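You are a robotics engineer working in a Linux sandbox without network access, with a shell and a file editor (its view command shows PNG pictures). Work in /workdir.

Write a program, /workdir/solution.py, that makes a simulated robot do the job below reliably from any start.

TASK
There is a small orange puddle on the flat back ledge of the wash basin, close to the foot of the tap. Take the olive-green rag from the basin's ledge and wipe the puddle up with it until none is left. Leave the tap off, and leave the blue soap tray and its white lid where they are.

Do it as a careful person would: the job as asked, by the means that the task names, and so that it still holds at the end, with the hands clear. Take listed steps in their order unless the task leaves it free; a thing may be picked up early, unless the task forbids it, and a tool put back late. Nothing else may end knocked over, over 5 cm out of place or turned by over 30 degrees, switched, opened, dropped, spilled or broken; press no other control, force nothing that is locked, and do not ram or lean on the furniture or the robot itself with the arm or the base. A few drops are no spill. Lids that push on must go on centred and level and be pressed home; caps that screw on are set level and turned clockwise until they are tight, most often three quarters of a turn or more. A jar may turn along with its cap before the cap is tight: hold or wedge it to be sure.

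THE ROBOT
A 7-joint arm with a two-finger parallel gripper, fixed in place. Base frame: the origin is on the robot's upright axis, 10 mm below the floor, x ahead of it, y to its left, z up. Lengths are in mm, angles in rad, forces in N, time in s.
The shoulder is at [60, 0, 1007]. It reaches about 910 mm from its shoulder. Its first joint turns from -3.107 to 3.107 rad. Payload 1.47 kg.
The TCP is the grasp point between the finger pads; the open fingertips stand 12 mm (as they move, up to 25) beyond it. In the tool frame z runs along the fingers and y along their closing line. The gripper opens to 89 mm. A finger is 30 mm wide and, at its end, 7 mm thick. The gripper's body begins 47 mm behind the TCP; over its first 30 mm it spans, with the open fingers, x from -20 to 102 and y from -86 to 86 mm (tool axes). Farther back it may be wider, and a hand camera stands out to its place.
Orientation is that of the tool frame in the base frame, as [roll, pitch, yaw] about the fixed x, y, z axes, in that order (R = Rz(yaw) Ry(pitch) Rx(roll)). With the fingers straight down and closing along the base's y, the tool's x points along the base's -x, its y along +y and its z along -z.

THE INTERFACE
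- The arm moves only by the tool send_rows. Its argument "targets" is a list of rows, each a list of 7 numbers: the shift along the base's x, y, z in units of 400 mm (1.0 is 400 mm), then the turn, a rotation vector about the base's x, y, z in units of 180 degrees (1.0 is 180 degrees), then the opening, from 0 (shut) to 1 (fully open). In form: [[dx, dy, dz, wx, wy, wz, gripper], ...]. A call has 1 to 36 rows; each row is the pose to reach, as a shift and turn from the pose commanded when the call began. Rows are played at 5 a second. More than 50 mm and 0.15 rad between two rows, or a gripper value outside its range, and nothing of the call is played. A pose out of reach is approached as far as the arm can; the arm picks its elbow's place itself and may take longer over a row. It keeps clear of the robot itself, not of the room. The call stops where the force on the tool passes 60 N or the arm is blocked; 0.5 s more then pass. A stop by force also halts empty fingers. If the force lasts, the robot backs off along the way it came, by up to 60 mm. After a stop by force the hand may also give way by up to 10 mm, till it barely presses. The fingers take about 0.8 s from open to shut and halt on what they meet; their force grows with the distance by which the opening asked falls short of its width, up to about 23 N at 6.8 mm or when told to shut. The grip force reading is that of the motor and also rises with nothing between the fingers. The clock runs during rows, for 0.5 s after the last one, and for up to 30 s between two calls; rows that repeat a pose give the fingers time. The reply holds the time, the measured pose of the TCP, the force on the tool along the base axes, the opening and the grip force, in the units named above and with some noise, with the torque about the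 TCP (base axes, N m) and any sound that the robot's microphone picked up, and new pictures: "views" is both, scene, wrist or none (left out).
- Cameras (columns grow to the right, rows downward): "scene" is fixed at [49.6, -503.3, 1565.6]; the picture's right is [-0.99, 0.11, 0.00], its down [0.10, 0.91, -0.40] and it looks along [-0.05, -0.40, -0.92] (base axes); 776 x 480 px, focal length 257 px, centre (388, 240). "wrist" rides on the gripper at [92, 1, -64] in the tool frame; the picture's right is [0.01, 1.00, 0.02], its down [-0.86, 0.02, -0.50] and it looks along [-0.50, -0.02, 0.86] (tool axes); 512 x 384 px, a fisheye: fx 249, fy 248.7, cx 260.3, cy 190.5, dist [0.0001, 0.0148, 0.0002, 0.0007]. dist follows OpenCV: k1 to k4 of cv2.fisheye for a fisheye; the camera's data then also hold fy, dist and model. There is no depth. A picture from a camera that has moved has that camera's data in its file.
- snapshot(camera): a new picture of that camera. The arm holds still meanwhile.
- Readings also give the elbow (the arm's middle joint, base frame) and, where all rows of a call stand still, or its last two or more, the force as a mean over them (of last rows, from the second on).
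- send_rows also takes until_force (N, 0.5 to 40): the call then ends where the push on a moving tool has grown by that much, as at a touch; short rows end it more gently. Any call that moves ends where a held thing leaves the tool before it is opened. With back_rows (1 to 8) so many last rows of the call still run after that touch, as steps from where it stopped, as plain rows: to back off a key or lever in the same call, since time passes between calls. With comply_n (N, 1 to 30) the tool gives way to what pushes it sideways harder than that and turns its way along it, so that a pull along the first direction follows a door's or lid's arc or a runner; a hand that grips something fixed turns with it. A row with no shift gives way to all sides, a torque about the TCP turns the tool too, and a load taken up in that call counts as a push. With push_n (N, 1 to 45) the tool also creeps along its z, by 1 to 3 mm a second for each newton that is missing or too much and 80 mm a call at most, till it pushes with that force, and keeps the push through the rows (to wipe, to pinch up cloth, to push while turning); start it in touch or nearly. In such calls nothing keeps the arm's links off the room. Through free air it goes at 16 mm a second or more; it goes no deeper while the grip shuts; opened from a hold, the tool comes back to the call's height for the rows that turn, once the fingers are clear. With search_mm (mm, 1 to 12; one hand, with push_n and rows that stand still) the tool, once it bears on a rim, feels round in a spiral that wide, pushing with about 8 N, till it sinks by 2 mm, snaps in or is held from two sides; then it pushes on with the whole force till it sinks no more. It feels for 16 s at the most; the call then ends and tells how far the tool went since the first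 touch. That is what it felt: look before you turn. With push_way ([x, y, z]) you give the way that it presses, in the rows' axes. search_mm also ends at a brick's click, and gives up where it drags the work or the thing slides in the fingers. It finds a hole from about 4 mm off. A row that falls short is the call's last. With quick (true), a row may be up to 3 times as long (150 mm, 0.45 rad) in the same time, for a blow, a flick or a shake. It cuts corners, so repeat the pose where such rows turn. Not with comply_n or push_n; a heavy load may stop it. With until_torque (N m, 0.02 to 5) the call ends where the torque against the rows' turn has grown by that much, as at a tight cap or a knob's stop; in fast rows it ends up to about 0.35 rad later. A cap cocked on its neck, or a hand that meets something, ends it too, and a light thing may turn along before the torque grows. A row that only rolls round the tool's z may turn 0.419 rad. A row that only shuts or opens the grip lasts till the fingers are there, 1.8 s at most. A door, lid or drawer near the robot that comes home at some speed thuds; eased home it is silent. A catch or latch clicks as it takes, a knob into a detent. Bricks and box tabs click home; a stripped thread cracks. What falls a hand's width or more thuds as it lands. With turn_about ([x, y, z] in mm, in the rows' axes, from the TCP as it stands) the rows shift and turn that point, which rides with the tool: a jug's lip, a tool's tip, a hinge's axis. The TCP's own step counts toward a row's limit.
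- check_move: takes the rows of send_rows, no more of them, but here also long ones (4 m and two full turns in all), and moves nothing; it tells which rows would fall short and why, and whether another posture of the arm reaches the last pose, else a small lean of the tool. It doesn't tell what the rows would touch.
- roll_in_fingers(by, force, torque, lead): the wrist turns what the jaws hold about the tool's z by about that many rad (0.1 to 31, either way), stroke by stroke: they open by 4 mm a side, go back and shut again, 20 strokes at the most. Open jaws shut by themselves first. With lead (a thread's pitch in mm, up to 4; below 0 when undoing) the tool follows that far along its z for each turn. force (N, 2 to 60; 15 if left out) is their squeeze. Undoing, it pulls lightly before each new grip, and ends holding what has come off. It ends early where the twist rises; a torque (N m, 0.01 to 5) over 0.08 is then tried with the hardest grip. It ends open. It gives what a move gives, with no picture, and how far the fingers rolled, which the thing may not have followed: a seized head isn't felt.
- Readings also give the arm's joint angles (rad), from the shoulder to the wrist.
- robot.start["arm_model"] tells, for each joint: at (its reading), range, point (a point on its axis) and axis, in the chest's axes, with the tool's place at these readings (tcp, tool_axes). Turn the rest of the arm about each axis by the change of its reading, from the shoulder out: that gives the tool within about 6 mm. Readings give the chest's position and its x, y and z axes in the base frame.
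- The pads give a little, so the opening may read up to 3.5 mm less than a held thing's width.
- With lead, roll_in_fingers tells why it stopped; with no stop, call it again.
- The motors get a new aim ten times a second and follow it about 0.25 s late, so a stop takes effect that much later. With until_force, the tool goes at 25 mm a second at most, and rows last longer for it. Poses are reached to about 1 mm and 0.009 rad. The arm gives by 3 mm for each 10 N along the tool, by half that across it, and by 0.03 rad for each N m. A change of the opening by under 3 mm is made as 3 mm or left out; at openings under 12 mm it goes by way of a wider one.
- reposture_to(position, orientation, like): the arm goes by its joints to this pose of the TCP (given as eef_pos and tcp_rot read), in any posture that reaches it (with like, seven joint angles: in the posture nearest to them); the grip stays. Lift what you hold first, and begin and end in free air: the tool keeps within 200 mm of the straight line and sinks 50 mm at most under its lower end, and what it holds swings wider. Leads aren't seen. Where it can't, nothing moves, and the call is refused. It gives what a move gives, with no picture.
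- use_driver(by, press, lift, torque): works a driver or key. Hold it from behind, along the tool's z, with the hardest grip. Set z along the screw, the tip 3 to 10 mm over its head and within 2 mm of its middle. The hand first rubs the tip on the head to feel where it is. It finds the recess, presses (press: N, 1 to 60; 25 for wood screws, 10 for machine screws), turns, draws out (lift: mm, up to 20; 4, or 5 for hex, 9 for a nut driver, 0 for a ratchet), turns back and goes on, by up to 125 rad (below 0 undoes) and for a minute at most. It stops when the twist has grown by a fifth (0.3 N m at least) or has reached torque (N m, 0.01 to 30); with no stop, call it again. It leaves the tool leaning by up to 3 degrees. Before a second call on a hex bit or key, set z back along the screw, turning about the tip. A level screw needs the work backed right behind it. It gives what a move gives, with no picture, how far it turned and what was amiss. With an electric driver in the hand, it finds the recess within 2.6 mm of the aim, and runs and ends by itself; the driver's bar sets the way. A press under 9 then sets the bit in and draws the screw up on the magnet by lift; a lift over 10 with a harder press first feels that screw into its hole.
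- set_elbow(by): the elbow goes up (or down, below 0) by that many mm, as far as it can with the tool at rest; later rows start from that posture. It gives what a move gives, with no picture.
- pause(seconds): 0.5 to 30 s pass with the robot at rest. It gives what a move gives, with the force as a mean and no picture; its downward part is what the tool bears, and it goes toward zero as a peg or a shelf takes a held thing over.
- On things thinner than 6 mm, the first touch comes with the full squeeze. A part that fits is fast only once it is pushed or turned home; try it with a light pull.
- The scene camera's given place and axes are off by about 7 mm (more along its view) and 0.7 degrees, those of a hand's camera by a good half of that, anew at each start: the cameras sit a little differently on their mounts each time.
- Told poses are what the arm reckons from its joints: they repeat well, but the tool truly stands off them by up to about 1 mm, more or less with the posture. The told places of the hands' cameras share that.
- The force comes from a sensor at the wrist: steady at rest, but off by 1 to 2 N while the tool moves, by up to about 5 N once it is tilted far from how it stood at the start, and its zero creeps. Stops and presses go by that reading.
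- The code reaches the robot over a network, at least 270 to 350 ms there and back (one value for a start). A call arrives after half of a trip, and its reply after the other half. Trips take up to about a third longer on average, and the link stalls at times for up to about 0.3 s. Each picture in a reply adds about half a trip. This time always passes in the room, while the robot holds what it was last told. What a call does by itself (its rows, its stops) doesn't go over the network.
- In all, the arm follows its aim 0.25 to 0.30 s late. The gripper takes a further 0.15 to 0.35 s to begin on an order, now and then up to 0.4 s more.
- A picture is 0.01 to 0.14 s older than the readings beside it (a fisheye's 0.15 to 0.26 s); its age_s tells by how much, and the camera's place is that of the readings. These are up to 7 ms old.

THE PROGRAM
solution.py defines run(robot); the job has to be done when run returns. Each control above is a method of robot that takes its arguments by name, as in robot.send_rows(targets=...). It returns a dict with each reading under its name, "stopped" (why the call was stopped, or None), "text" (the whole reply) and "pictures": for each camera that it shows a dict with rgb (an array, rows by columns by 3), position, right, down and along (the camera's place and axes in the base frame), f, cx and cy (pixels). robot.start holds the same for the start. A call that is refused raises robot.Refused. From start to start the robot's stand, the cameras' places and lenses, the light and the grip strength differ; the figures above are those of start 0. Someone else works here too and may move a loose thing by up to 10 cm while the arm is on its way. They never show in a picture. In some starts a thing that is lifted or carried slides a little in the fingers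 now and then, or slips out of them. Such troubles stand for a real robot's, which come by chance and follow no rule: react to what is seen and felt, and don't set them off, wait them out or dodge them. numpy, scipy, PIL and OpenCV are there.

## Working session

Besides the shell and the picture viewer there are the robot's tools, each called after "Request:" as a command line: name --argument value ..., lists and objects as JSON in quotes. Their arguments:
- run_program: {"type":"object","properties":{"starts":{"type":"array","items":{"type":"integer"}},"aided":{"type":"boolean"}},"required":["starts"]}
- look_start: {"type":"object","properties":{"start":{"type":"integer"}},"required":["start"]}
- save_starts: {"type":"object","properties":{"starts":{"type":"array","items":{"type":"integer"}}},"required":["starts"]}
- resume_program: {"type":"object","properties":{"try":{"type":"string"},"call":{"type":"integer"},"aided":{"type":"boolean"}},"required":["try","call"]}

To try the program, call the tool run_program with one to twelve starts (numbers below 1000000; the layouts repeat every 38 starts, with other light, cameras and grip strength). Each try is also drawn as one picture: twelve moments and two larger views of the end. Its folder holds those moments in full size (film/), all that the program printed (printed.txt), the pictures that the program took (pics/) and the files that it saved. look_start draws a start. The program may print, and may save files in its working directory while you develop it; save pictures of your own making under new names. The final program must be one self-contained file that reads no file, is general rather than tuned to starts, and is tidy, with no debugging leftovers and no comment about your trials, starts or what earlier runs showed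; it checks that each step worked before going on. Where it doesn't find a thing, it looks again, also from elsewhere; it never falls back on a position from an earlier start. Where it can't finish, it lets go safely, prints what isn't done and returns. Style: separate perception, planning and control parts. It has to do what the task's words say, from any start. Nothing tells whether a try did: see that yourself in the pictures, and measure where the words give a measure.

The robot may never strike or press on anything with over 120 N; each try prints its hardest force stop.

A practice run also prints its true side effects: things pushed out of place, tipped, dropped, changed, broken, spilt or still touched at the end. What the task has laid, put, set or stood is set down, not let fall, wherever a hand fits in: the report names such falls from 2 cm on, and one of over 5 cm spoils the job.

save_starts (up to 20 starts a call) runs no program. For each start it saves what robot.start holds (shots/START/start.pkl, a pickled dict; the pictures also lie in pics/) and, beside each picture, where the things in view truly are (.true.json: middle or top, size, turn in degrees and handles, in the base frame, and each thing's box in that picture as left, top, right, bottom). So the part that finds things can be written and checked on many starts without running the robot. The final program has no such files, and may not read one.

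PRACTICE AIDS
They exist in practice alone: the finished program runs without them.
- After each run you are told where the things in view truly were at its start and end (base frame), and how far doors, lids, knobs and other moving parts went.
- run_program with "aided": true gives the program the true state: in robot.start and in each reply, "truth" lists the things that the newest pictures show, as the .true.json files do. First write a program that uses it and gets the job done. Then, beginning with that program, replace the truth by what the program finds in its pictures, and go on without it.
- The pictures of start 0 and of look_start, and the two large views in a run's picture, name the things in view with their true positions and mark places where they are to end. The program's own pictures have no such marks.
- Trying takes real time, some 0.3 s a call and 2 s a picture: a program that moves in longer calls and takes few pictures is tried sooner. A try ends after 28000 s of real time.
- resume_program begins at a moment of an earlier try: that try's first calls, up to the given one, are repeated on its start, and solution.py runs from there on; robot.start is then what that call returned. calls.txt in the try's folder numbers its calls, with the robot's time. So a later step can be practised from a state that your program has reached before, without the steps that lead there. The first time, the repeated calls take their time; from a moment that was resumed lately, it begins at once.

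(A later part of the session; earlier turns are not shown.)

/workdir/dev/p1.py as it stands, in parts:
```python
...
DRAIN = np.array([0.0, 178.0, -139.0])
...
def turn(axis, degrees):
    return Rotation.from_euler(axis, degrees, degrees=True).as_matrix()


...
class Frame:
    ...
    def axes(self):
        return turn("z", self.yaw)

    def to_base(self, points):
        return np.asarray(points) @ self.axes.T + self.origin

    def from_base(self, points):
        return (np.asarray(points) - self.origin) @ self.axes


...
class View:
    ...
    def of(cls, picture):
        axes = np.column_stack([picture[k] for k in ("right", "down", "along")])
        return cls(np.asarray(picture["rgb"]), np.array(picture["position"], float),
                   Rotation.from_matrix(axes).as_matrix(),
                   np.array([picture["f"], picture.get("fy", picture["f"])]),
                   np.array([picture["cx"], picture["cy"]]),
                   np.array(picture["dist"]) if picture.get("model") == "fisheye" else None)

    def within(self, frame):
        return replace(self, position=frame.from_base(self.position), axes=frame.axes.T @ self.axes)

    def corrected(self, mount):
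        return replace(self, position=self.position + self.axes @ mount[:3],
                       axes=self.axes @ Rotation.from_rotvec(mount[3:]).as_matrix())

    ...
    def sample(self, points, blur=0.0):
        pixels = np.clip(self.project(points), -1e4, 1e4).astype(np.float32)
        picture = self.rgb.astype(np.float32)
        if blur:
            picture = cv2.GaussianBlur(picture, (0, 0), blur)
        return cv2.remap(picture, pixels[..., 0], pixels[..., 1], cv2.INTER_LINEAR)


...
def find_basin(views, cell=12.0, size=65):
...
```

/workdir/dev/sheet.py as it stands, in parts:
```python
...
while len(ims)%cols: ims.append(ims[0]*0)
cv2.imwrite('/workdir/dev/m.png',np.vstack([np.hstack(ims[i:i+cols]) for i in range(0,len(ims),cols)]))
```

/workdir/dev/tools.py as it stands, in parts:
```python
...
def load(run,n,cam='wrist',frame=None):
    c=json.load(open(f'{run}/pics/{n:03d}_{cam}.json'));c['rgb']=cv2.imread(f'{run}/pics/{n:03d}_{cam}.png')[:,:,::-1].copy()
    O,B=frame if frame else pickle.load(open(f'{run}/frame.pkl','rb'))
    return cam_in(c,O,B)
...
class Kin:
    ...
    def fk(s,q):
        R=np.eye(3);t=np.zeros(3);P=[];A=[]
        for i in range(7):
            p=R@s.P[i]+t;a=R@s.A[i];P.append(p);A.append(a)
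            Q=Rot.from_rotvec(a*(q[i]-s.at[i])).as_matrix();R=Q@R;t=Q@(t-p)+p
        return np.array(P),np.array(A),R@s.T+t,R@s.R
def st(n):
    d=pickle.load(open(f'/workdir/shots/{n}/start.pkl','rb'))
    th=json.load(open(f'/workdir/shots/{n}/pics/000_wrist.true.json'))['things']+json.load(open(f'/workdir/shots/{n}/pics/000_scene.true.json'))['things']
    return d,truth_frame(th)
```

```bash
cd /workdir; cat > dev/p2.py <<'E'


def hand_axes(tilt, swing=0.0, roll=0.0):
    upright = np.array([[0.0, -1.0, 0.0], [-1.0, 0.0, 0.0], [0.0, 0.0, -1.0]])
    return turn("z", swing) @ turn("x", -tilt) @ upright @ turn("z", roll)


class Arm:
    def __init__(s, robot):
        s.r = robot; s.last = robot.start; s.g = 1.0; s.sync(); s.frame = None
    def sync(s):
        s.p = np.array(s.last['eef_pos']); s.R = Rotation.from_euler('xyz', s.last['tcp_rot']).as_matrix()
    def go(s, way, step=45, astep=0.14, hold=0, **kw):
        rows = []; p, R = s.p, s.R
        for q, Q in way:
            q = s.frame.to_base(q); Q = R if Q is None else s.frame.axes @ Q
            rv = Rotation.from_matrix(Q @ R.T).as_rotvec()
            n = max(1, int(np.ceil(max(np.linalg.norm(q - p) / step, np.linalg.norm(rv) / astep))))
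            rows += [(p + (q - p) * i / n, Rotation.from_rotvec(rv * i / n).as_matrix() @ R) for i in range(1, n + 1)]
            p, R = q, Q
        rows += rows[-1:] * hold
        while rows:
            ch, rows = rows[:36], rows[36:]
            T = [[*((p - s.p) / 400), *(Rotation.from_matrix(R @ s.R.T).as_rotvec() / np.pi), s.g] for p, R in ch]
            s.last = s.r.send_rows(targets=np.array(T).tolist(), **kw)
            s.p, s.R = ch[-1]
            LOG.append(dict(q=s.last['joint angles'], err=np.linalg.norm(s.p - s.last['eef_pos']), stop=s.last['stopped'], t=s.last['time_s']))
            if s.last['stopped']: print(s.last['text']); s.sync(); return
    def look(s):
        return View.of(s.r.snapshot(camera='wrist')['pictures']['wrist'])
LOG=[]
def run(robot):
    import pickle
    a = Arm(robot)
    f, sc, rv = find_basin([View.of(p) for p in robot.start['pictures'].values()])
    a.frame = f
    hub = [-20, 380, 280]
    a.go([(hub, None)])
    q = a.last['joint angles']
    x = f.axes.T @ a.R[:, 0]
    now = np.degrees(np.arctan2(x[0], -x[1]))
    now = min((now - 360, now, now + 360), key=lambda d: abs(np.degrees(q[6]) + d))
    a.go([(hub, hand_axes(0, now * k)) for k in (2 / 3, 1 / 3)] + [([-20, 350, 260], hand_axes(35))], hold=2)
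    over = a.look()
    f2, sc2, rv2 = find_basin([over])
    a.frame = f2
    views = [over]
    for p, t, az, r in [((-60, 270, 170), 55, 0, 0), ((-150, 260, 120), 60, -20, 0), ((-110, 230, 110), 40, 0, 25), ((-50, 250, 110), 65, 25, 0), ((-110, 230, 90), 55, 0, -25), ((-130, 160, 70), 50, 0, 0)]:
        a.go([(p, hand_axes(t, az, r))], hold=2)
        views.append(a.look())
    pickle.dump(dict(views=[v.__dict__ for v in views], f=f.__dict__, f2=f2.__dict__, sc=(sc, rv, sc2, rv2), log=LOG), open('survey.pkl', 'wb'))
E
cat dev/p1.py dev/p2.py > solution.py
```

```text
(no output)
```

Request:
run_program --starts '[0,1,4,5,9,10,11,12,13,20,21,25]'

```text
start 0: the program ran to its end; ended at 35 s after 15 calls; force stops 0; side effects: none; picture: runs/009_start0/film.png
truly, at the start (base frame, mm): wiping rag middle [205.0, -717.0, 856.0], its own corners [[293.0, -695.0, 870.0], [190.0, -800.0, 872.0], [187.0, -797.0, 866.0], [291.0, -695.0, 872.0]], 48% lying open
truly, at the end (base frame, mm): wiping rag middle [205.0, -717.0, 856.0], its own corners [[293.0, -695.0, 870.0], [190.0, -800.0, 872.0], [187.0, -797.0, 866.0], [291.0, -695.0, 872.0]], 48% lying open; basin tap middle [335.0, -576.0, 959.0], turned to 0.0 degrees (shut 0.0, open 90.0); soap case lid middle [368.0, -507.0, 865.0], turned -174.0 degrees; soap case middle [447.0, -396.0, 861.0], turned -116.0 degrees
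truly, parts that move: basin tap turns from 0 (shut) to 90 (open) degrees: 0 at the start, 0 to 0 on the way, 0 at the end

start 1: the program ran to its end; ended at 34 s after 15 calls; force stops 0; side effects: none; picture: runs/009_start1/film.png
truly, at the start (base frame, mm): wiping rag middle [161.0, -782.0, 838.0], its own corners [[251.0, -768.0, 852.0], [139.0, -864.0, 855.0], [136.0, -861.0, 848.0], [248.0, -768.0, 854.0]], 48% lying open
truly, at the end (base frame, mm): wiping rag middle [161.0, -782.0, 838.0], its own corners [[251.0, -768.0, 852.0], [139.0, -864.0, 855.0], [136.0, -861.0, 848.0], [248.0, -768.0, 854.0]], 48% lying open; basin tap middle [303.0, -653.0, 941.0], turned to 0.0 degrees (shut 0.0, open 90.0); soap case lid middle [342.0, -583.0, 847.0], turned 162.0 degrees; soap case middle [437.0, -485.0, 843.0], turned -123.0 degrees
truly, parts that move: basin tap turns from 0 (shut) to 90 (open) degrees: 0 at the start, 0 to 0 on the way, 0 at the end

start 4: the program ran to its end; ended at 36 s after 15 calls; force stops 0; side effects: none; picture: runs/009_start4/film.png
truly, at the start (base frame, mm): wiping rag middle [713.0, -343.0, 851.0], its own corners [[762.0, -266.0, 865.0], [759.0, -414.0, 867.0], [755.0, -413.0, 861.0], [761.0, -268.0, 867.0]], 48% lying open
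truly, at the end (base frame, mm): wiping rag middle [713.0, -343.0, 851.0], its own corners [[762.0, -266.0, 865.0], [759.0, -414.0, 867.0], [755.0, -413.0, 861.0], [761.0, -268.0, 867.0]], 48% lying open; basin tap middle [712.0, -151.0, 954.0], turned to 0.0 degrees (shut 0.0, open 90.0); soap case lid middle [688.0, -73.0, 860.0], turned -151.0 degrees; soap case middle [675.0, 60.0, 856.0], turned -87.0 degrees
truly, parts that move: basin tap turns from 0 (shut) to 90 (open) degrees: 0 at the start, 0 to 0 on the way, 0 at the end

start 5: the program ran to its end; ended at 34 s after 15 calls; force stops 0; side effects: none; picture: runs/009_start5/film.png
truly, at the start (base frame, mm): wiping rag middle [662.0, -460.0, 850.0], its own corners [[716.0, -387.0, 864.0], [704.0, -534.0, 867.0], [700.0, -533.0, 860.0], [715.0, -389.0, 866.0]], 48% lying open; basin tap middle [672.0, -269.0, 953.0], turned to 0.0 degrees (shut 0.0, open 90.0); soap case middle [651.0, -55.0, 855.0], turned -63.0 degrees; soap case lid middle [659.0, -182.0, 859.0], turned -155.0 degrees
truly, at the end (base frame, mm): wiping rag middle [662.0, -460.0, 850.0], its own corners [[716.0, -387.0, 864.0], [704.0, -534.0, 867.0], [700.0, -533.0, 860.0], [715.0, -389.0, 866.0]], 48% lying open; basin tap middle [672.0, -269.0, 953.0], turned to 0.0 degrees (shut 0.0, open 90.0); soap case lid middle [659.0, -182.0, 859.0], turned -155.0 degrees; soap case middle [651.0, -55.0, 855.0], turned -63.0 degrees
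truly, parts that move: basin tap turns from 0 (shut) to 90 (open) degrees: 0 at the start, 0 to 0 on the way, 0 at the end

start 9: the program ran to its end; ended at 34 s after 15 calls; force stops 0; side effects: none; picture: runs/009_start9/film.png
truly, at the start (base frame, mm): wiping rag middle [683.0, -275.0, 841.0], its own corners [[727.0, -196.0, 855.0], [733.0, -344.0, 857.0], [729.0, -343.0, 851.0], [726.0, -198.0, 857.0]], 48% lying open; basin tap middle [670.0, -84.0, 944.0], turned to 0.0 degrees (shut 0.0, open 90.0); soap case lid middle [641.0, -8.0, 850.0], turned -133.0 degrees
truly, at the end (base frame, mm): wiping rag middle [683.0, -275.0, 841.0], its own corners [[727.0, -196.0, 855.0], [733.0, -344.0, 857.0], [729.0, -343.0, 851.0], [726.0, -198.0, 857.0]], 48% lying open; basin tap middle [670.0, -84.0, 944.0], turned to 0.0 degrees (shut 0.0, open 90.0); soap case lid middle [641.0, -8.0, 850.0], turned -133.0 degrees; soap case middle [618.0, 126.0, 846.0], turned -74.0 degrees
truly, parts that move: basin tap turns from 0 (shut) to 90 (open) degrees: 0 at the start, 0 to 0 on the way, 0 at the end

start 10: the program ran to its end; ended at 34 s after 15 calls; force stops 0; side effects: none; picture: runs/009_start10/film.png
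truly, at the start (base frame, mm): wiping rag middle [256.0, -692.0, 846.0], its own corners [[342.0, -663.0, 860.0], [247.0, -776.0, 862.0], [244.0, -773.0, 856.0], [340.0, -664.0, 862.0]], 48% lying open; soap case middle [479.0, -350.0, 851.0], turned -122.0 degrees; soap case lid middle [413.0, -471.0, 855.0], turned -177.0 degrees; basin tap middle [376.0, -542.0, 949.0], turned to 0.0 degrees (shut 0.0, open 90.0)
truly, at the end (base frame, mm): wiping rag middle [256.0, -692.0, 846.0], its own corners [[342.0, -663.0, 860.0], [247.0, -776.0, 862.0], [244.0, -773.0, 856.0], [340.0, -664.0, 862.0]], 48% lying open; basin tap middle [376.0, -542.0, 949.0], turned to 0.0 degrees (shut 0.0, open 90.0); soap case lid middle [413.0, -471.0, 855.0], turned -177.0 degrees; soap case middle [479.0, -350.0, 851.0], turned -122.0 degrees
truly, parts that move: basin tap turns from 0 (shut) to 90 (open) degrees: 0 at the start, 0 to 0 on the way, 0 at the end

start 11: the program ran to its end; ended at 35 s after 15 calls; force stops 0; side effects: none; picture: runs/009_start11/film.png
truly, at the start (base frame, mm): wiping rag middle [724.0, -333.0, 837.0], its own corners [[766.0, -252.0, 851.0], [777.0, -400.0, 853.0], [773.0, -399.0, 847.0], [765.0, -254.0, 853.0]], 48% lying open; soap case middle [646.0, 62.0, 842.0], turned -45.0 degrees
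truly, at the end (base frame, mm): wiping rag middle [724.0, -333.0, 837.0], its own corners [[766.0, -252.0, 851.0], [777.0, -400.0, 853.0], [773.0, -399.0, 847.0], [765.0, -254.0, 853.0]], 48% lying open; basin tap middle [704.0, -142.0, 940.0], turned to 0.0 degrees (shut 0.0, open 90.0); soap case lid middle [677.0, -62.0, 846.0], turned -138.0 degrees; soap case middle [646.0, 62.0, 842.0], turned -45.0 degrees
truly, parts that move: basin tap turns from 0 (shut) to 90 (open) degrees: 0 at the start, 0 to 0 on the way, 0 at the end

start 12: the program ran to its end; ended at 35 s after 15 calls; force stops 0; side effects: none; picture: runs/009_start12/film.png
truly, at the start (base frame, mm): wiping rag middle [767.0, 183.0, 854.0], its own corners [[749.0, 272.0, 868.0], [850.0, 164.0, 870.0], [846.0, 162.0, 864.0], [750.0, 270.0, 869.0]], 48% lying open; soap case middle [458.0, 443.0, 859.0], turned -7.0 degrees; basin tap middle [632.0, 320.0, 957.0], turned to 0.0 degrees (shut 0.0, open 90.0); soap case lid middle [559.0, 370.0, 863.0], turned -104.0 degrees
truly, at the end (base frame, mm): wiping rag middle [767.0, 183.0, 854.0], its own corners [[749.0, 272.0, 868.0], [850.0, 164.0, 870.0], [846.0, 162.0, 864.0], [750.0, 270.0, 869.0]], 48% lying open; basin tap middle [632.0, 320.0, 957.0], turned to 0.0 degrees (shut 0.0, open 90.0); soap case lid middle [559.0, 370.0, 863.0], turned -104.0 degrees; soap case middle [458.0, 443.0, 859.0], turned -7.0 degrees
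truly, parts that move: basin tap turns from 0 (shut) to 90 (open) degrees: 0 at the start, 0 to 0 on the way, 0 at the end

start 13: the program ran to its end; ended at 36 s after 15 calls; force stops 0; side effects: none; picture: runs/009_start13/film.png
truly, at the start (base frame, mm): wiping rag middle [235.0, -717.0, 840.0], its own corners [[322.0, -692.0, 854.0], [223.0, -801.0, 857.0], [220.0, -798.0, 850.0], [320.0, -693.0, 856.0]], 48% lying open; soap case middle [466.0, -384.0, 845.0], turned -107.0 degrees; soap case lid middle [395.0, -502.0, 849.0], turned -175.0 degrees; basin tap middle [360.0, -572.0, 943.0], turned to 0.0 degrees (shut 0.0, open 90.0)
truly, at the end (base frame, mm): wiping rag middle [235.0, -717.0, 840.0], its own corners [[322.0, -692.0, 854.0], [223.0, -801.0, 857.0], [220.0, -798.0, 850.0], [320.0, -693.0, 856.0]], 48% lying open; basin tap middle [360.0, -572.0, 943.0], turned to 0.0 degrees (shut 0.0, open 90.0); soap case lid middle [395.0, -502.0, 849.0], turned -175.0 degrees; soap case middle [466.0, -384.0, 845.0], turned -107.0 degrees
truly, parts that move: basin tap turns from 0 (shut) to 90 (open) degrees: 0 at the start, 0 to 0 on the way, 0 at the end

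start 20: the program ran to its end; ended at 35 s after 15 calls; force stops 0; side effects: none; picture: runs/009_start20/film.png
truly, at the start (base frame, mm): wiping rag middle [168.0, -687.0, 836.0], its own corners [[257.0, -673.0, 851.0], [146.0, -769.0, 853.0], [143.0, -765.0, 847.0], [255.0, -673.0, 852.0]], 48% lying open; basin tap middle [310.0, -558.0, 940.0], turned to 0.0 degrees (shut 0.0, open 90.0); soap case lid middle [355.0, -484.0, 846.0], turned 160.0 degrees
truly, at the end (base frame, mm): wiping rag middle [168.0, -687.0, 836.0], its own corners [[257.0, -673.0, 851.0], [146.0, -769.0, 853.0], [143.0, -765.0, 847.0], [255.0, -673.0, 852.0]], 48% lying open; basin tap middle [310.0, -558.0, 940.0], turned to 0.0 degrees (shut 0.0, open 90.0); soap case lid middle [355.0, -484.0, 846.0], turned 160.0 degrees; soap case middle [442.0, -386.0, 842.0], turned -131.0 degrees
truly, parts that move: basin tap turns from 0 (shut) to 90 (open) degrees: 0 at the start, 0 to 0 on the way, 0 at the end

start 21: the program ran to its end; ended at 35 s after 15 calls; force stops 0; side effects: none; picture: runs/009_start21/film.png
truly, at the start (base frame, mm): wiping rag middle [625.0, -481.0, 840.0], its own corners [[683.0, -411.0, 855.0], [663.0, -557.0, 857.0], [659.0, -556.0, 851.0], [681.0, -412.0, 856.0]], 48% lying open; basin tap middle [646.0, -290.0, 943.0], turned to 0.0 degrees (shut 0.0, open 90.0); soap case lid middle [634.0, -208.0, 850.0], turned -159.0 degrees
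truly, at the end (base frame, mm): wiping rag middle [625.0, -481.0, 840.0], its own corners [[683.0, -411.0, 855.0], [663.0, -557.0, 857.0], [659.0, -556.0, 851.0], [681.0, -412.0, 856.0]], 48% lying open; basin tap middle [646.0, -290.0, 943.0], turned to 0.0 degrees (shut 0.0, open 90.0); soap case lid middle [634.0, -208.0, 850.0], turned -159.0 degrees; soap case middle [639.0, -75.0, 846.0], turned -55.0 degrees
truly, parts that move: basin tap turns from 0 (shut) to 90 (open) degrees: 0 at the start, 0 to 0 on the way, 0 at the end

start 25: the program ran to its end; ended at 35 s after 15 calls; force stops 0; side effects: none; picture: runs/009_start25/film.png
truly, at the start (base frame, mm): wiping rag middle [148.0, -751.0, 837.0], its own corners [[238.0, -737.0, 851.0], [125.0, -832.0, 853.0], [122.0, -828.0, 847.0], [236.0, -738.0, 853.0]], 48% lying open; soap case middle [434.0, -464.0, 842.0], turned -108.0 degrees; soap case lid middle [337.0, -556.0, 846.0], turned 168.0 degrees; basin tap middle [292.0, -624.0, 940.0], turned to 0.0 degrees (shut 0.0, open 90.0)
truly, at the end (base frame, mm): wiping rag middle [148.0, -751.0, 837.0], its own corners [[238.0, -737.0, 851.0], [125.0, -832.0, 853.0], [122.0, -828.0, 847.0], [236.0, -738.0, 853.0]], 48% lying open; basin tap middle [292.0, -624.0, 940.0], turned to 0.0 degrees (shut 0.0, open 90.0); soap case lid middle [337.0, -556.0, 846.0], turned 168.0 degrees; soap case middle [434.0, -464.0, 842.0], turned -108.0 degrees
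truly, parts that move: basin tap turns from 0 (shut) to 90 (open) degrees: 0 at the start, 0 to 0 on the way, 0 at the end
```

```bash
cd /workdir; cat > dev/p3.py <<'E'


def nearest_points(origins_a, rays_a, origins_b, rays_b):
    across = np.cross(rays_a, rays_b)
    spread = np.linalg.norm(across, axis=-1, keepdims=True) + 1e-9
    base = origins_b - origins_a
    range_a = np.sum(np.cross(base, rays_b) * across, -1, keepdims=True) / spread ** 2
    range_b = np.sum(np.cross(base, rays_a) * across, -1, keepdims=True) / spread ** 2
    near_a, near_b = origins_a + range_a * rays_a, origins_b + range_b * rays_b
    sound = (spread > 0.12) & (range_a > 50) & (range_b > 50)
    return (near_a + near_b) / 2, np.where(sound[:, 0], np.linalg.norm(near_a - near_b, axis=-1), np.inf)


def match_features(views):
    sift = cv2.SIFT_create(1500, contrastThreshold=0.02)
    features = []
    for view in views:
        grey = cv2.cvtColor(view.rgb, cv2.COLOR_RGB2GRAY)
        grey = cv2.convertScaleAbs(grey, alpha=220 / max(np.percentile(grey, 98), 1))
        keys, looks = sift.detectAndCompute(grey, None)
        features.append((view.rays(np.array([k.pt for k in keys]).reshape(-1, 2) - 0.25) @ view.axes, looks))
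    pairs, rays = [], []
    for a, b in combinations(range(len(views)), 2):
        (rays_a, looks_a), (rays_b, looks_b) = features[a], features[b]
        if min(len(rays_a), len(rays_b)) < 2:
            continue
        for best, second in cv2.BFMatcher().knnMatch(looks_a, looks_b, k=2):
            if best.distance < 0.8 * second.distance:
                pairs.append((a, b))
                rays.append((rays_a[best.queryIdx], rays_b[best.trainIdx]))
    return np.array(pairs, int).reshape(-1, 2), np.array(rays).reshape(-1, 2, 3)


def sight_lines(views, pairs, rays):
    origins = np.array([v.position for v in views])[pairs]
    ways = np.einsum("npij,npj->npi", np.array([v.axes for v in views])[pairs], rays)
    return origins[:, 0], ways[:, 0], origins[:, 1], ways[:, 1]


def densest(values, width):
    values = np.sort(values)
    counts = np.searchsorted(values, values + width) - np.arange(len(values))
    first = int(np.argmax(counts))
    return float(np.median(values[first:first + counts[first]])), int(counts[first])


def measure_walls(views, rough):
    pairs, rays = match_features(views)
    points, gaps = nearest_points(*sight_lines([v.within(rough) for v in views], pairs, rays))
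    good = (gaps < 8) & (points[:, 2] > 30) & (points[:, 2] < 400)
    on_back = good & (np.abs(points[:, 1]) < 90) & (np.abs(points[:, 0]) < 500)
    if on_back.sum() < 40:
        return None
    skew = max(np.arange(-12, 12.1, 0.5), key=lambda a: densest((points[on_back] @ turn("z", a))[:, 1], 8)[1])
    points = points @ turn("z", skew)
    back = densest(points[on_back, 1], 8)[0]
    on_side = good & (np.abs(points[:, 0] + 300) < 90) & (points[:, 1] > back + 20)
    if on_side.sum() < 10:
        return None
    side = densest(points[on_side, 0], 8)[0]
    on_back &= (np.abs(points[:, 1] - back) < 10) & (points[:, 0] > side + 15)
    on_side &= np.abs(points[:, 0] - side) < 10
    used = on_back | on_side
    axis = on_back[used].astype(int)
    index = np.arange(len(axis))

    def misfit(x):
        frame = Frame(rough.origin, rough.yaw + x[6])
        seen = [v.corrected(x[:6]).within(frame) for v in views]
        origin_a, ray_a, origin_b, ray_b = sight_lines(seen, pairs[used], rays[used])
        reach = (x[7:][axis] - origin_a[index, axis]) / ray_a[index, axis]
        aim = origin_a + reach[:, None] * ray_a - origin_b
        error = aim / np.linalg.norm(aim, axis=1, keepdims=True) - ray_b
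        return np.r_[error.ravel() / 0.004, x[:6] / MOUNT_ERROR * PW]

    fit = optimize.least_squares(misfit, np.r_[np.zeros(6), skew, side, back], loss="soft_l1",
                                 x_scale=np.r_[MOUNT_ERROR, 1, 3, 3])
    yaw = rough.yaw + fit.x[6]
    print('  n',on_back.sum(),on_side.sum(),'rms',np.sqrt(np.mean(fit.fun**2)).round(2),end='')
    return Frame(rough.origin + turn("z", yaw) @ [*fit.x[7:], 0], yaw), fit.x[:6]


def measure_drain(views, guess):
    ticks = np.arange(-70.0, 70.1, 1.0)
    x, y = np.meshgrid(ticks, ticks)
    for _ in range(2):
        lines = []
        for view in views:
            grey = view.sample(guess + np.dstack([x, y, 0 * x]))[..., 2]
            disc = np.log(grey + 5)
            disc = cv2.GaussianBlur(disc, (0, 0), 22) - cv2.GaussianBlur(disc, (0, 0), 9)
            _, depth, _, at = cv2.minMaxLoc(disc)
            if depth > 0.2 and max(abs(ticks[at[0]]), abs(ticks[at[1]])) < 60:
                way = guess + [ticks[at[0]], ticks[at[1]], 0] - view.position
                lines.append((view.position, way / np.linalg.norm(way)))
        if len(lines) < 3:
            return None
        origins, ways = map(np.array, zip(*lines))
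        fit = optimize.least_squares(lambda p: np.cross(p - origins, ways).ravel(), guess, loss="cauchy", f_scale=2)
        guess = fit.x
    print(' drainres',np.linalg.norm(fit.fun.reshape(-1,3),axis=1).round(1),end='')
    return guess
MOUNT_ERROR=np.array([2.3,2.3,2.3,.004,.004,.004]);PW=2
E
cat > dev/t.py <<'E'
from tools import *
from itertools import combinations
exec(open('dev/p1.py').read()+open('dev/p3.py').read())
import time
np.set_printoptions(precision=1)
if len(sys.argv)>1:PW=float(sys.argv[1])
res=[]
for s in [0, 1, 4, 5, 9, 10, 11, 12, 13, 20, 21, 25]:
    d,(O,B)=st(s)
    T=Frame(O+B@[193,-50,-5],np.degrees(np.arctan2(B[1,0],B[0,0])))
    D=pickle.load(open(f'runs/009_start{s}/survey.pkl','rb'))
    views=[View(**v) for v in D['views']];f2=Frame(**D['f2'])
    print(s,'coarse2',T.from_base(f2.origin).round(),round(f2.yaw-T.yaw,1),np.round(D['sc'],2).tolist(),end='')
    t=time.time()
    c,m=measure_walls(views,f2)
    dr=measure_drain([v.corrected(m).within(c) for v in views],DRAIN+[303,0,0])
    print('\n     corner',T.from_base(c.origin)[:2],round(c.yaw-T.yaw,2),'drain',T.from_base(c.to_base(dr)),dr[:2],'mount',m[:3],np.degrees(m[3:]),round(time.time()-t,1))
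    res.append(np.r_[T.from_base(c.origin)[:2],c.yaw-T.yaw,T.from_base(c.to_base(dr)),dr[:2]])
np.set_printoptions(precision=2)
print(np.mean(res,0),np.std(res,0))
E
python3 dev/t.py; python3 dev/t.py 1000 | tail -1;  python3 dev/t.py 1 | tail -1
```

```text
0 coarse2 [ 15.  -2. -11.] 2.5 [0.96, 0.59, 1.06, 0.63]  n 770 173 rms 0.66 drainres [ 1.2  0.2 46.   1.2  0.8  1.  44.9]
     corner [-302.    -1.7] 1.07 drain [   1.7  185.4 -145.6] [307.2 181.5] mount [ 0.4 -1.  -4.5] [-0.5  0.1 -0.3] 0.9
1 coarse2 [  8.   5. -13.] -0.8 [0.92, 0.65, 1.08, 0.64]  n 962 227 rms 0.58 drainres [ 0.1  0.  46.8  2.2  0.9  0.9 44.2]
     corner [-304.1   -2.9] 0.9 drain [   2.9  183.  -151.8] [309.9 181. ] mount [ 3.4 -0.9 -6.5] [-0.1  0.2 -0.1] 0.7
4 coarse2 [ 18.   1. -26.] 3.2 [0.6, 0.42, 1.04, 0.65]  n 1019 234 rms 0.69 drainres [ 1.8  1.1 43.7  1.2  1.   0.8 45.9]
     corner [-304.3   -1.1] 0.82 drain [   0.5  182.8 -147.7] [307.4 179.6] mount [ 2.   1.7 -3.5] [ 0.1 -0.   0.1] 0.7
5 coarse2 [16. -2. -5.] 2.4 [1.08, 0.73, 1.09, 0.67]  n 568 316 rms 0.75 drainres [1.3 0.2 7.  0.6 1.1 3.2 5.1]
     corner [-304.8   -0.6] 0.51 drain [   2.1  182.9 -149.2] [308.5 180.7] mount [ 0.8 -1.3  4.8] [0.  0.1 0.5] 0.6
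9 coarse2 [ 10.  -4. -16.] 3.7 [0.64, 0.4, 1.03, 0.65]  n 581 71 rms 0.76 drainres [ 0.8  1.3 22.7  2.5  0.2  2.8 53.2]
     corner [-302.8   -0.2] 0.83 drain [   2.2  186.  -148.9] [307.6 181.8] mount [ 3.3 -0.  -5. ] [-0.1 -0.3  0.2] 0.8
10 coarse2 [ 24.   1. -21.] 2.2 [0.74, 0.5, 1.02, 0.62]  n 846 233 rms 0.74 drainres [ 0.5  1.3 39.9  1.4  0.8  0.6 47.5]
     corner [-303.    0.] 0.7 drain [   1.5  184.4 -146.3] [306.7 180.6] mount [ 4.8  0.4 -0.3] [ 0.2 -0.2 -0.5] 0.7
11 coarse2 [ 18.  -7. -12.] 1.8 [0.94, 0.66, 1.06, 0.65]  n 630 369 rms 0.65 drainres [ 1.1  0.1 10.9  1.3  0.1  4.4  6.6]
     corner [-303.5   -1.5] 0.96 drain [   0.2  185.2 -146.6] [306.8 181.6] mount [3.2 1.4 3.3] [-0.3  0.1 -0.2] 0.7
12 coarse2 [-1. -5. -9.] -1.1 [0.63, 0.41, 1.07, 0.64]  n 542 279 rms 0.77 drainres [ 1.3  0.9  1.3  0.1  1.3 41. ]
     corner [-303.4   -1.3] 0.63 drain [   4.   182.4 -151.7] [309.4 180.3] mount [ 3.6 -1.   5.5] [-0.3 -0.  -0.1] 0.9
13 coarse2 [1. 3. 5.] 0.1 [0.69, 0.58, 1.05, 0.61]  n 637 135 rms 0.65 drainres [ 0.1  0.2  1.6  0.2  1.7 42.3]
     corner [-303.4   -3.4] 1.07 drain [   2.5  183.8 -148.2] [309.4 181.5] mount [0.4 0.2 5.7] [-0.5 -0.6  0.3] 0.8
20 coarse2 [  4.  10. -11.] -0.8 [0.9, 0.56, 1.03, 0.58]  n 614 157 rms 0.5 drainres [ 1.3  1.  33.1  1.4  1.   0.1 30.6]
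     corner [-304.    0.] 0.66 drain [   2.4  183.5 -150.4] [308.6 179.9] mount [-0.6 -0.1 -1. ] [0.2 0.2 0.1] 0.7
21 coarse2 [ 15.  -2. -15.] 1.9 [0.86, 0.61, 1.09, 0.65]  n 1181 286 rms 0.68 drainres [ 0.3  1.2 40.9  2.3  1.8  0.8 48.9]
     corner [-302.8   -1.8] 0.9 drain [   3.   184.6 -147.7] [308.7 181.5] mount [ 1.8 -2.7 -3. ] [-0.   0.3 -0.2] 0.8
25 coarse2 [ 13.  10. -12.] -0.1 [0.75, 0.63, 1.02, 0.61]  n 1291 291 rms 0.64 drainres [ 0.9  1.2 36.7  2.9  0.9  0.3 44.6]
     corner [-302.9   -1. ] 0.58 drain [   2.9  184.6 -142.3] [307.7 182.5] mount [ 5.4  2.  -0.6] [ 0.4 -0.   0.2] 0.7
[-303.4    -1.29    0.8     2.17  184.05 -148.04  308.14  181.04] [0.75 1.04 0.18 1.03 1.12 2.57 1.03 0.8 ]
[-301.4    -2.05    0.73    4.69  183.62 -148.88  308.45  181.74] [2.75 3.8  0.48 3.3  1.95 8.95 1.67 1.39]
[-303.41   -1.29    0.8     2.17  184.05 -148.04  308.14  181.04] [0.76 1.04 0.18 1.03 1.12 2.57 1.03 0.8 ]
```

```bash
cd /workdir; sed -i "s/^    print('  n'.*//; s/^    print(' drainres'.*//" dev/p3.py; cat > dev/t.py <<'E'
from tools import *
from itertools import combinations
exec(open('dev/p1.py').read()+open('dev/p3.py').read())
ims=[];ALL={}
for s in [0, 1, 4, 5, 9, 10, 11, 12, 13, 20, 21, 25]:
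    D=pickle.load(open(f'runs/009_start{s}/survey.pkl','rb'))
    views=[View(**v) for v in D['views']];f2=Frame(**D['f2'])
    c,m=measure_walls(views,f2)
    dr=measure_drain([v.corrected(m).within(c) for v in views],DRAIN+[303,0,0])
    F=Frame(c.to_base([303,0,dr[2]+147]),c.yaw)
    V=[v.corrected(m).within(F) for v in views];ALL[s]=[v.__dict__ for v in V]
    d,_=st(s);K=Kin(d,F.origin,F.axes)
    P=[K.fk(l['q'])[0] for l in D['log']]
    print(s,'elbow',P[-1][3].round(),'min X',min(p[:,0].min() for p in P).round(),'q',D['log'][-1]['q'],'maxq4',max(l['q'][3] for l in D['log']),'err',max(l['err'] for l in D['log']).round(1))
    x,y=np.meshgrid(np.arange(40,-310,-2/3),np.arange(-30,150,2/3))
    im=V[6].sample(np.dstack([x,y,0*x]))[:,:,::-1];im=np.clip(im*(190/np.percentile(im,90)),0,255).astype(np.uint8).copy()
    for u in range(-300,40,50):
        for v in(0,50,100):cv2.drawMarker(im,(int((40-u)*1.5),int((v+30)*1.5)),(0,0,255),0,5)
    cv2.putText(im,str(s),(5,20),0,0.7,(0,255,255),2);ims.append(im)
pickle.dump(ALL,open('dev/surveys.pkl','wb'))
cv2.imwrite('dev/m.png',np.vstack([np.hstack(ims[i:i+3]) for i in range(0,12,3)]))
E
python3 dev/t.py
```

```text
0 elbow [165. 529. 420.] min X -121.0 q [-1.087, 0.302, -0.424, 2.066, 1.538, 0.649, -1.977] maxq4 2.501 err 0.8
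1 elbow [164. 557. 423.] min X -112.0 q [-1.326, 0.436, -0.225, 1.911, 1.553, 0.559, -1.936] maxq4 2.391 err 0.8
4 elbow [-14. 629. 399.] min X -122.0 q [1.747, -0.539, -2.103, 2.086, 1.304, 0.024, -1.943] maxq4 2.628 err 0.9
5 elbow [ 38. 642. 391.] min X -122.0 q [1.464, -0.609, -2.061, 2.072, 0.667, 0.12, -1.471] maxq4 2.527 err 0.9
9 elbow [-83. 644. 394.] min X -134.0 q [1.436, -0.658, -1.92, 2.416, -0.113, -0.18, -0.763] maxq4 2.834 err 1.0
10 elbow [-63. 733. 208.] min X -121.0 q [0.384, -1.403, -1.693, 2.143, -1.543, 0.504, 0.061] maxq4 2.599 err 0.9
11 elbow [-20. 659. 373.] min X -116.0 q [1.545, -0.749, -2.025, 2.196, -0.14, -0.052, -0.792] maxq4 2.648 err 0.9
12 elbow [153. 549. 426.] min X -123.0 q [0.955, 0.347, -0.808, 2.11, 1.728, 0.588, -1.925] maxq4 2.585 err 0.9
13 elbow [-23. 712. 311.] min X -123.0 q [0.442, -1.031, -1.852, 2.103, -1.098, 0.216, -0.124] maxq4 2.548 err 1.2
20 elbow [132. 546. 459.] min X -118.0 q [-1.187, 0.178, -0.333, 2.26, 1.691, 0.524, -2.112] maxq4 2.714 err 1.0
21 elbow [  9. 647. 386.] min X -121.0 q [1.323, -0.688, -1.981, 2.168, 0.518, 0.007, -1.391] maxq4 2.627 err 0.8
25 elbow [  7. 677. 367.] min X -114.0 q [0.494, -0.764, -1.988, 2.208, -0.063, -0.033, -0.911] maxq4 2.644 err 0.6
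```

View /workdir/dev/m.png

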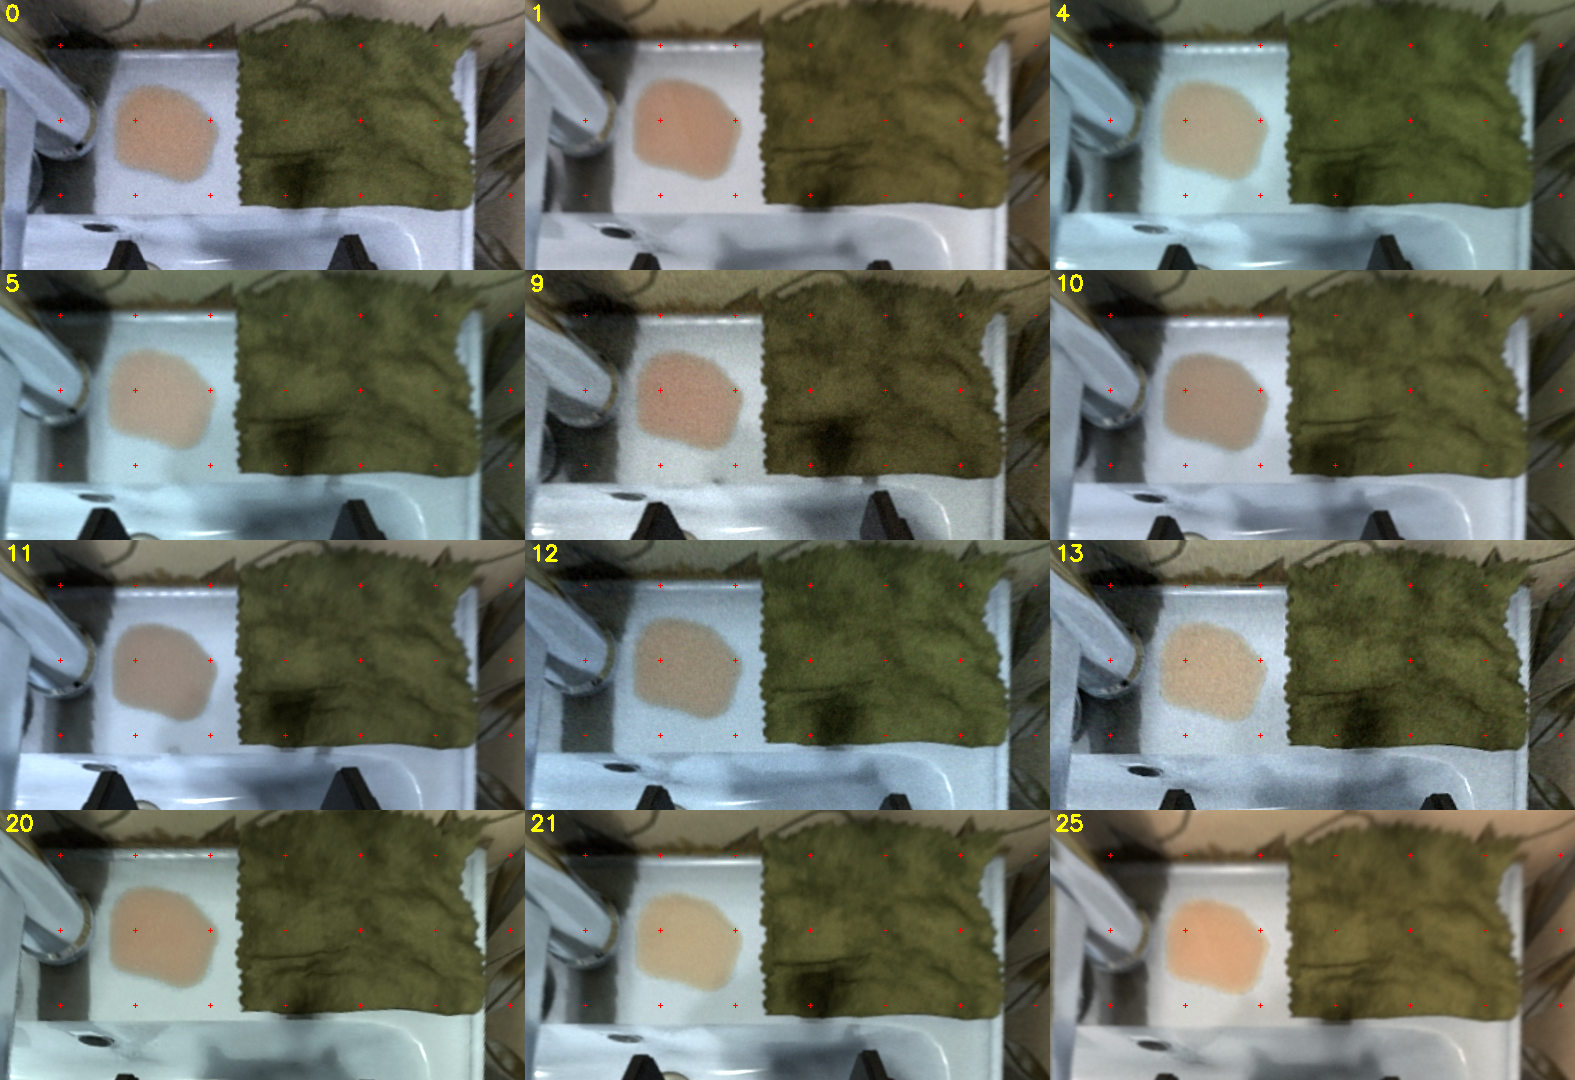

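```bash
cd /workdir; cat > dev/t.py <<'E'
from tools import *
exec(open('dev/p1.py').read())
np.set_printoptions(precision=2)
ALL=pickle.load(open('dev/surveys.pkl','rb'))
print('   logG/B logR/G L : puddle | rag | ragdark | spout | tapshadow | bowl | noise')
for s,V in ALL.items():
    v=View(**V[6])
    def f(x0,x1,y0,y1,z=0):
        x,y=np.meshgrid(np.arange(x0,x1),np.arange(y0,y1));c=np.log(v.sample(np.dstack([x,y,0*x+z]))+4)
        return np.dstack([c[...,1]-c[...,2],c[...,0]-c[...,1],c[...,1]])
    m=lambda a:np.median(a,(0,1))
    g=f(-110,-40,94,106);r=m(g)
    print(s,np.exp(r[2]).round(),*[m(a)-r for a in(f(-85,-50,40,70),f(-250,-130,10,70),f(-170,-145,80,95),f(-10,10,90,150,60),f(-28,-15,5,20),f(-150,-50,125,140))],cv2.GaussianBlur(g[...,0]+g[...,1],(0,0),1.2).std().round(3))
E
python3 dev/t.py
```

```text
   logG/B logR/G L : puddle | rag | ragdark | spout | tapshadow | bowl | noise
0 111.0 [ 0.25  0.24 -0.33] [ 0.56  0.05 -0.89] [ 0.79  0.04 -1.63] [ 0.02  0.01 -0.21] [ 0.11  0.03 -1.39] [-0.04 -0.03 -0.34] 0.005
1 101.0 [ 0.2   0.24 -0.35] [ 0.57  0.1  -0.92] [ 0.6   0.09 -1.22] [ 0.06  0.01 -0.29] [ 0.12  0.02 -1.27] [-0.03 -0.04 -0.2 ] 0.004
4 143.0 [ 0.18  0.22 -0.29] [ 0.65  0.05 -1.  ] [ 0.84  0.04 -1.6 ] [ 0.05  0.02 -0.39] [ 0.18  0.03 -1.46] [-0.05 -0.02 -0.29] 0.006
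5 110.0 [ 0.15  0.24 -0.17] [ 0.5   0.12 -0.88] [ 0.64  0.13 -1.68] [ 0.04  0.02 -0.25] [ 0.1   0.04 -1.26] [-0.03 -0.03 -0.15] 0.01
9 110.0 [ 0.15  0.25 -0.34] [ 0.51  0.11 -1.01] [ 0.61  0.13 -1.95] [ 0.03  0.01 -0.28] [ 0.14  0.04 -1.37] [-0.04 -0.02 -0.07] 0.006
10 111.0 [ 0.19  0.18 -0.32] [ 0.56  0.05 -0.82] [ 0.65  0.06 -1.35] [ 0.05  0.   -0.3 ] [ 0.15  0.03 -1.41] [-0.05 -0.04 -0.3 ] 0.006
11 98.0 [ 0.17  0.19 -0.28] [ 0.52  0.08 -0.87] [ 0.71  0.07 -1.77] [ 0.04  0.   -0.18] [ 0.1   0.04 -1.31] [-0.04 -0.03 -0.12] 0.008
12 127.0 [ 0.22  0.21 -0.34] [ 0.62  0.08 -0.9 ] [ 0.74  0.06 -1.52] [ 0.04  0.02 -0.4 ] [ 0.15  0.05 -1.29] [-0.05 -0.03 -0.26] 0.007
13 91.0 [ 0.21  0.19 -0.18] [ 0.56  0.06 -0.89] [ 0.64  0.07 -1.48] [ 0.05  0.02 -0.34] [ 0.12  0.   -1.37] [-0.04 -0.04 -0.21] 0.008
20 111.0 [ 0.19  0.25 -0.36] [ 0.48  0.09 -0.98] [ 0.51  0.09 -1.11] [ 0.05  0.02 -0.35] [ 0.11  0.04 -1.29] [-0.03 -0.03 -0.23] 0.006
21 99.0 [ 0.23  0.18 -0.16] [ 0.55  0.08 -0.88] [ 0.67  0.09 -1.76] [ 0.04  0.01 -0.26] [ 0.17  0.03 -1.44] [-0.05 -0.03 -0.14] 0.008
25 164.0 [ 0.24  0.25 -0.23] [ 0.54  0.09 -0.87] [ 0.56  0.09 -1.05] [ 0.06  0.02 -0.34] [ 0.08  0.04 -1.4 ] [-0.04 -0.04 -0.29] 0.007
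```

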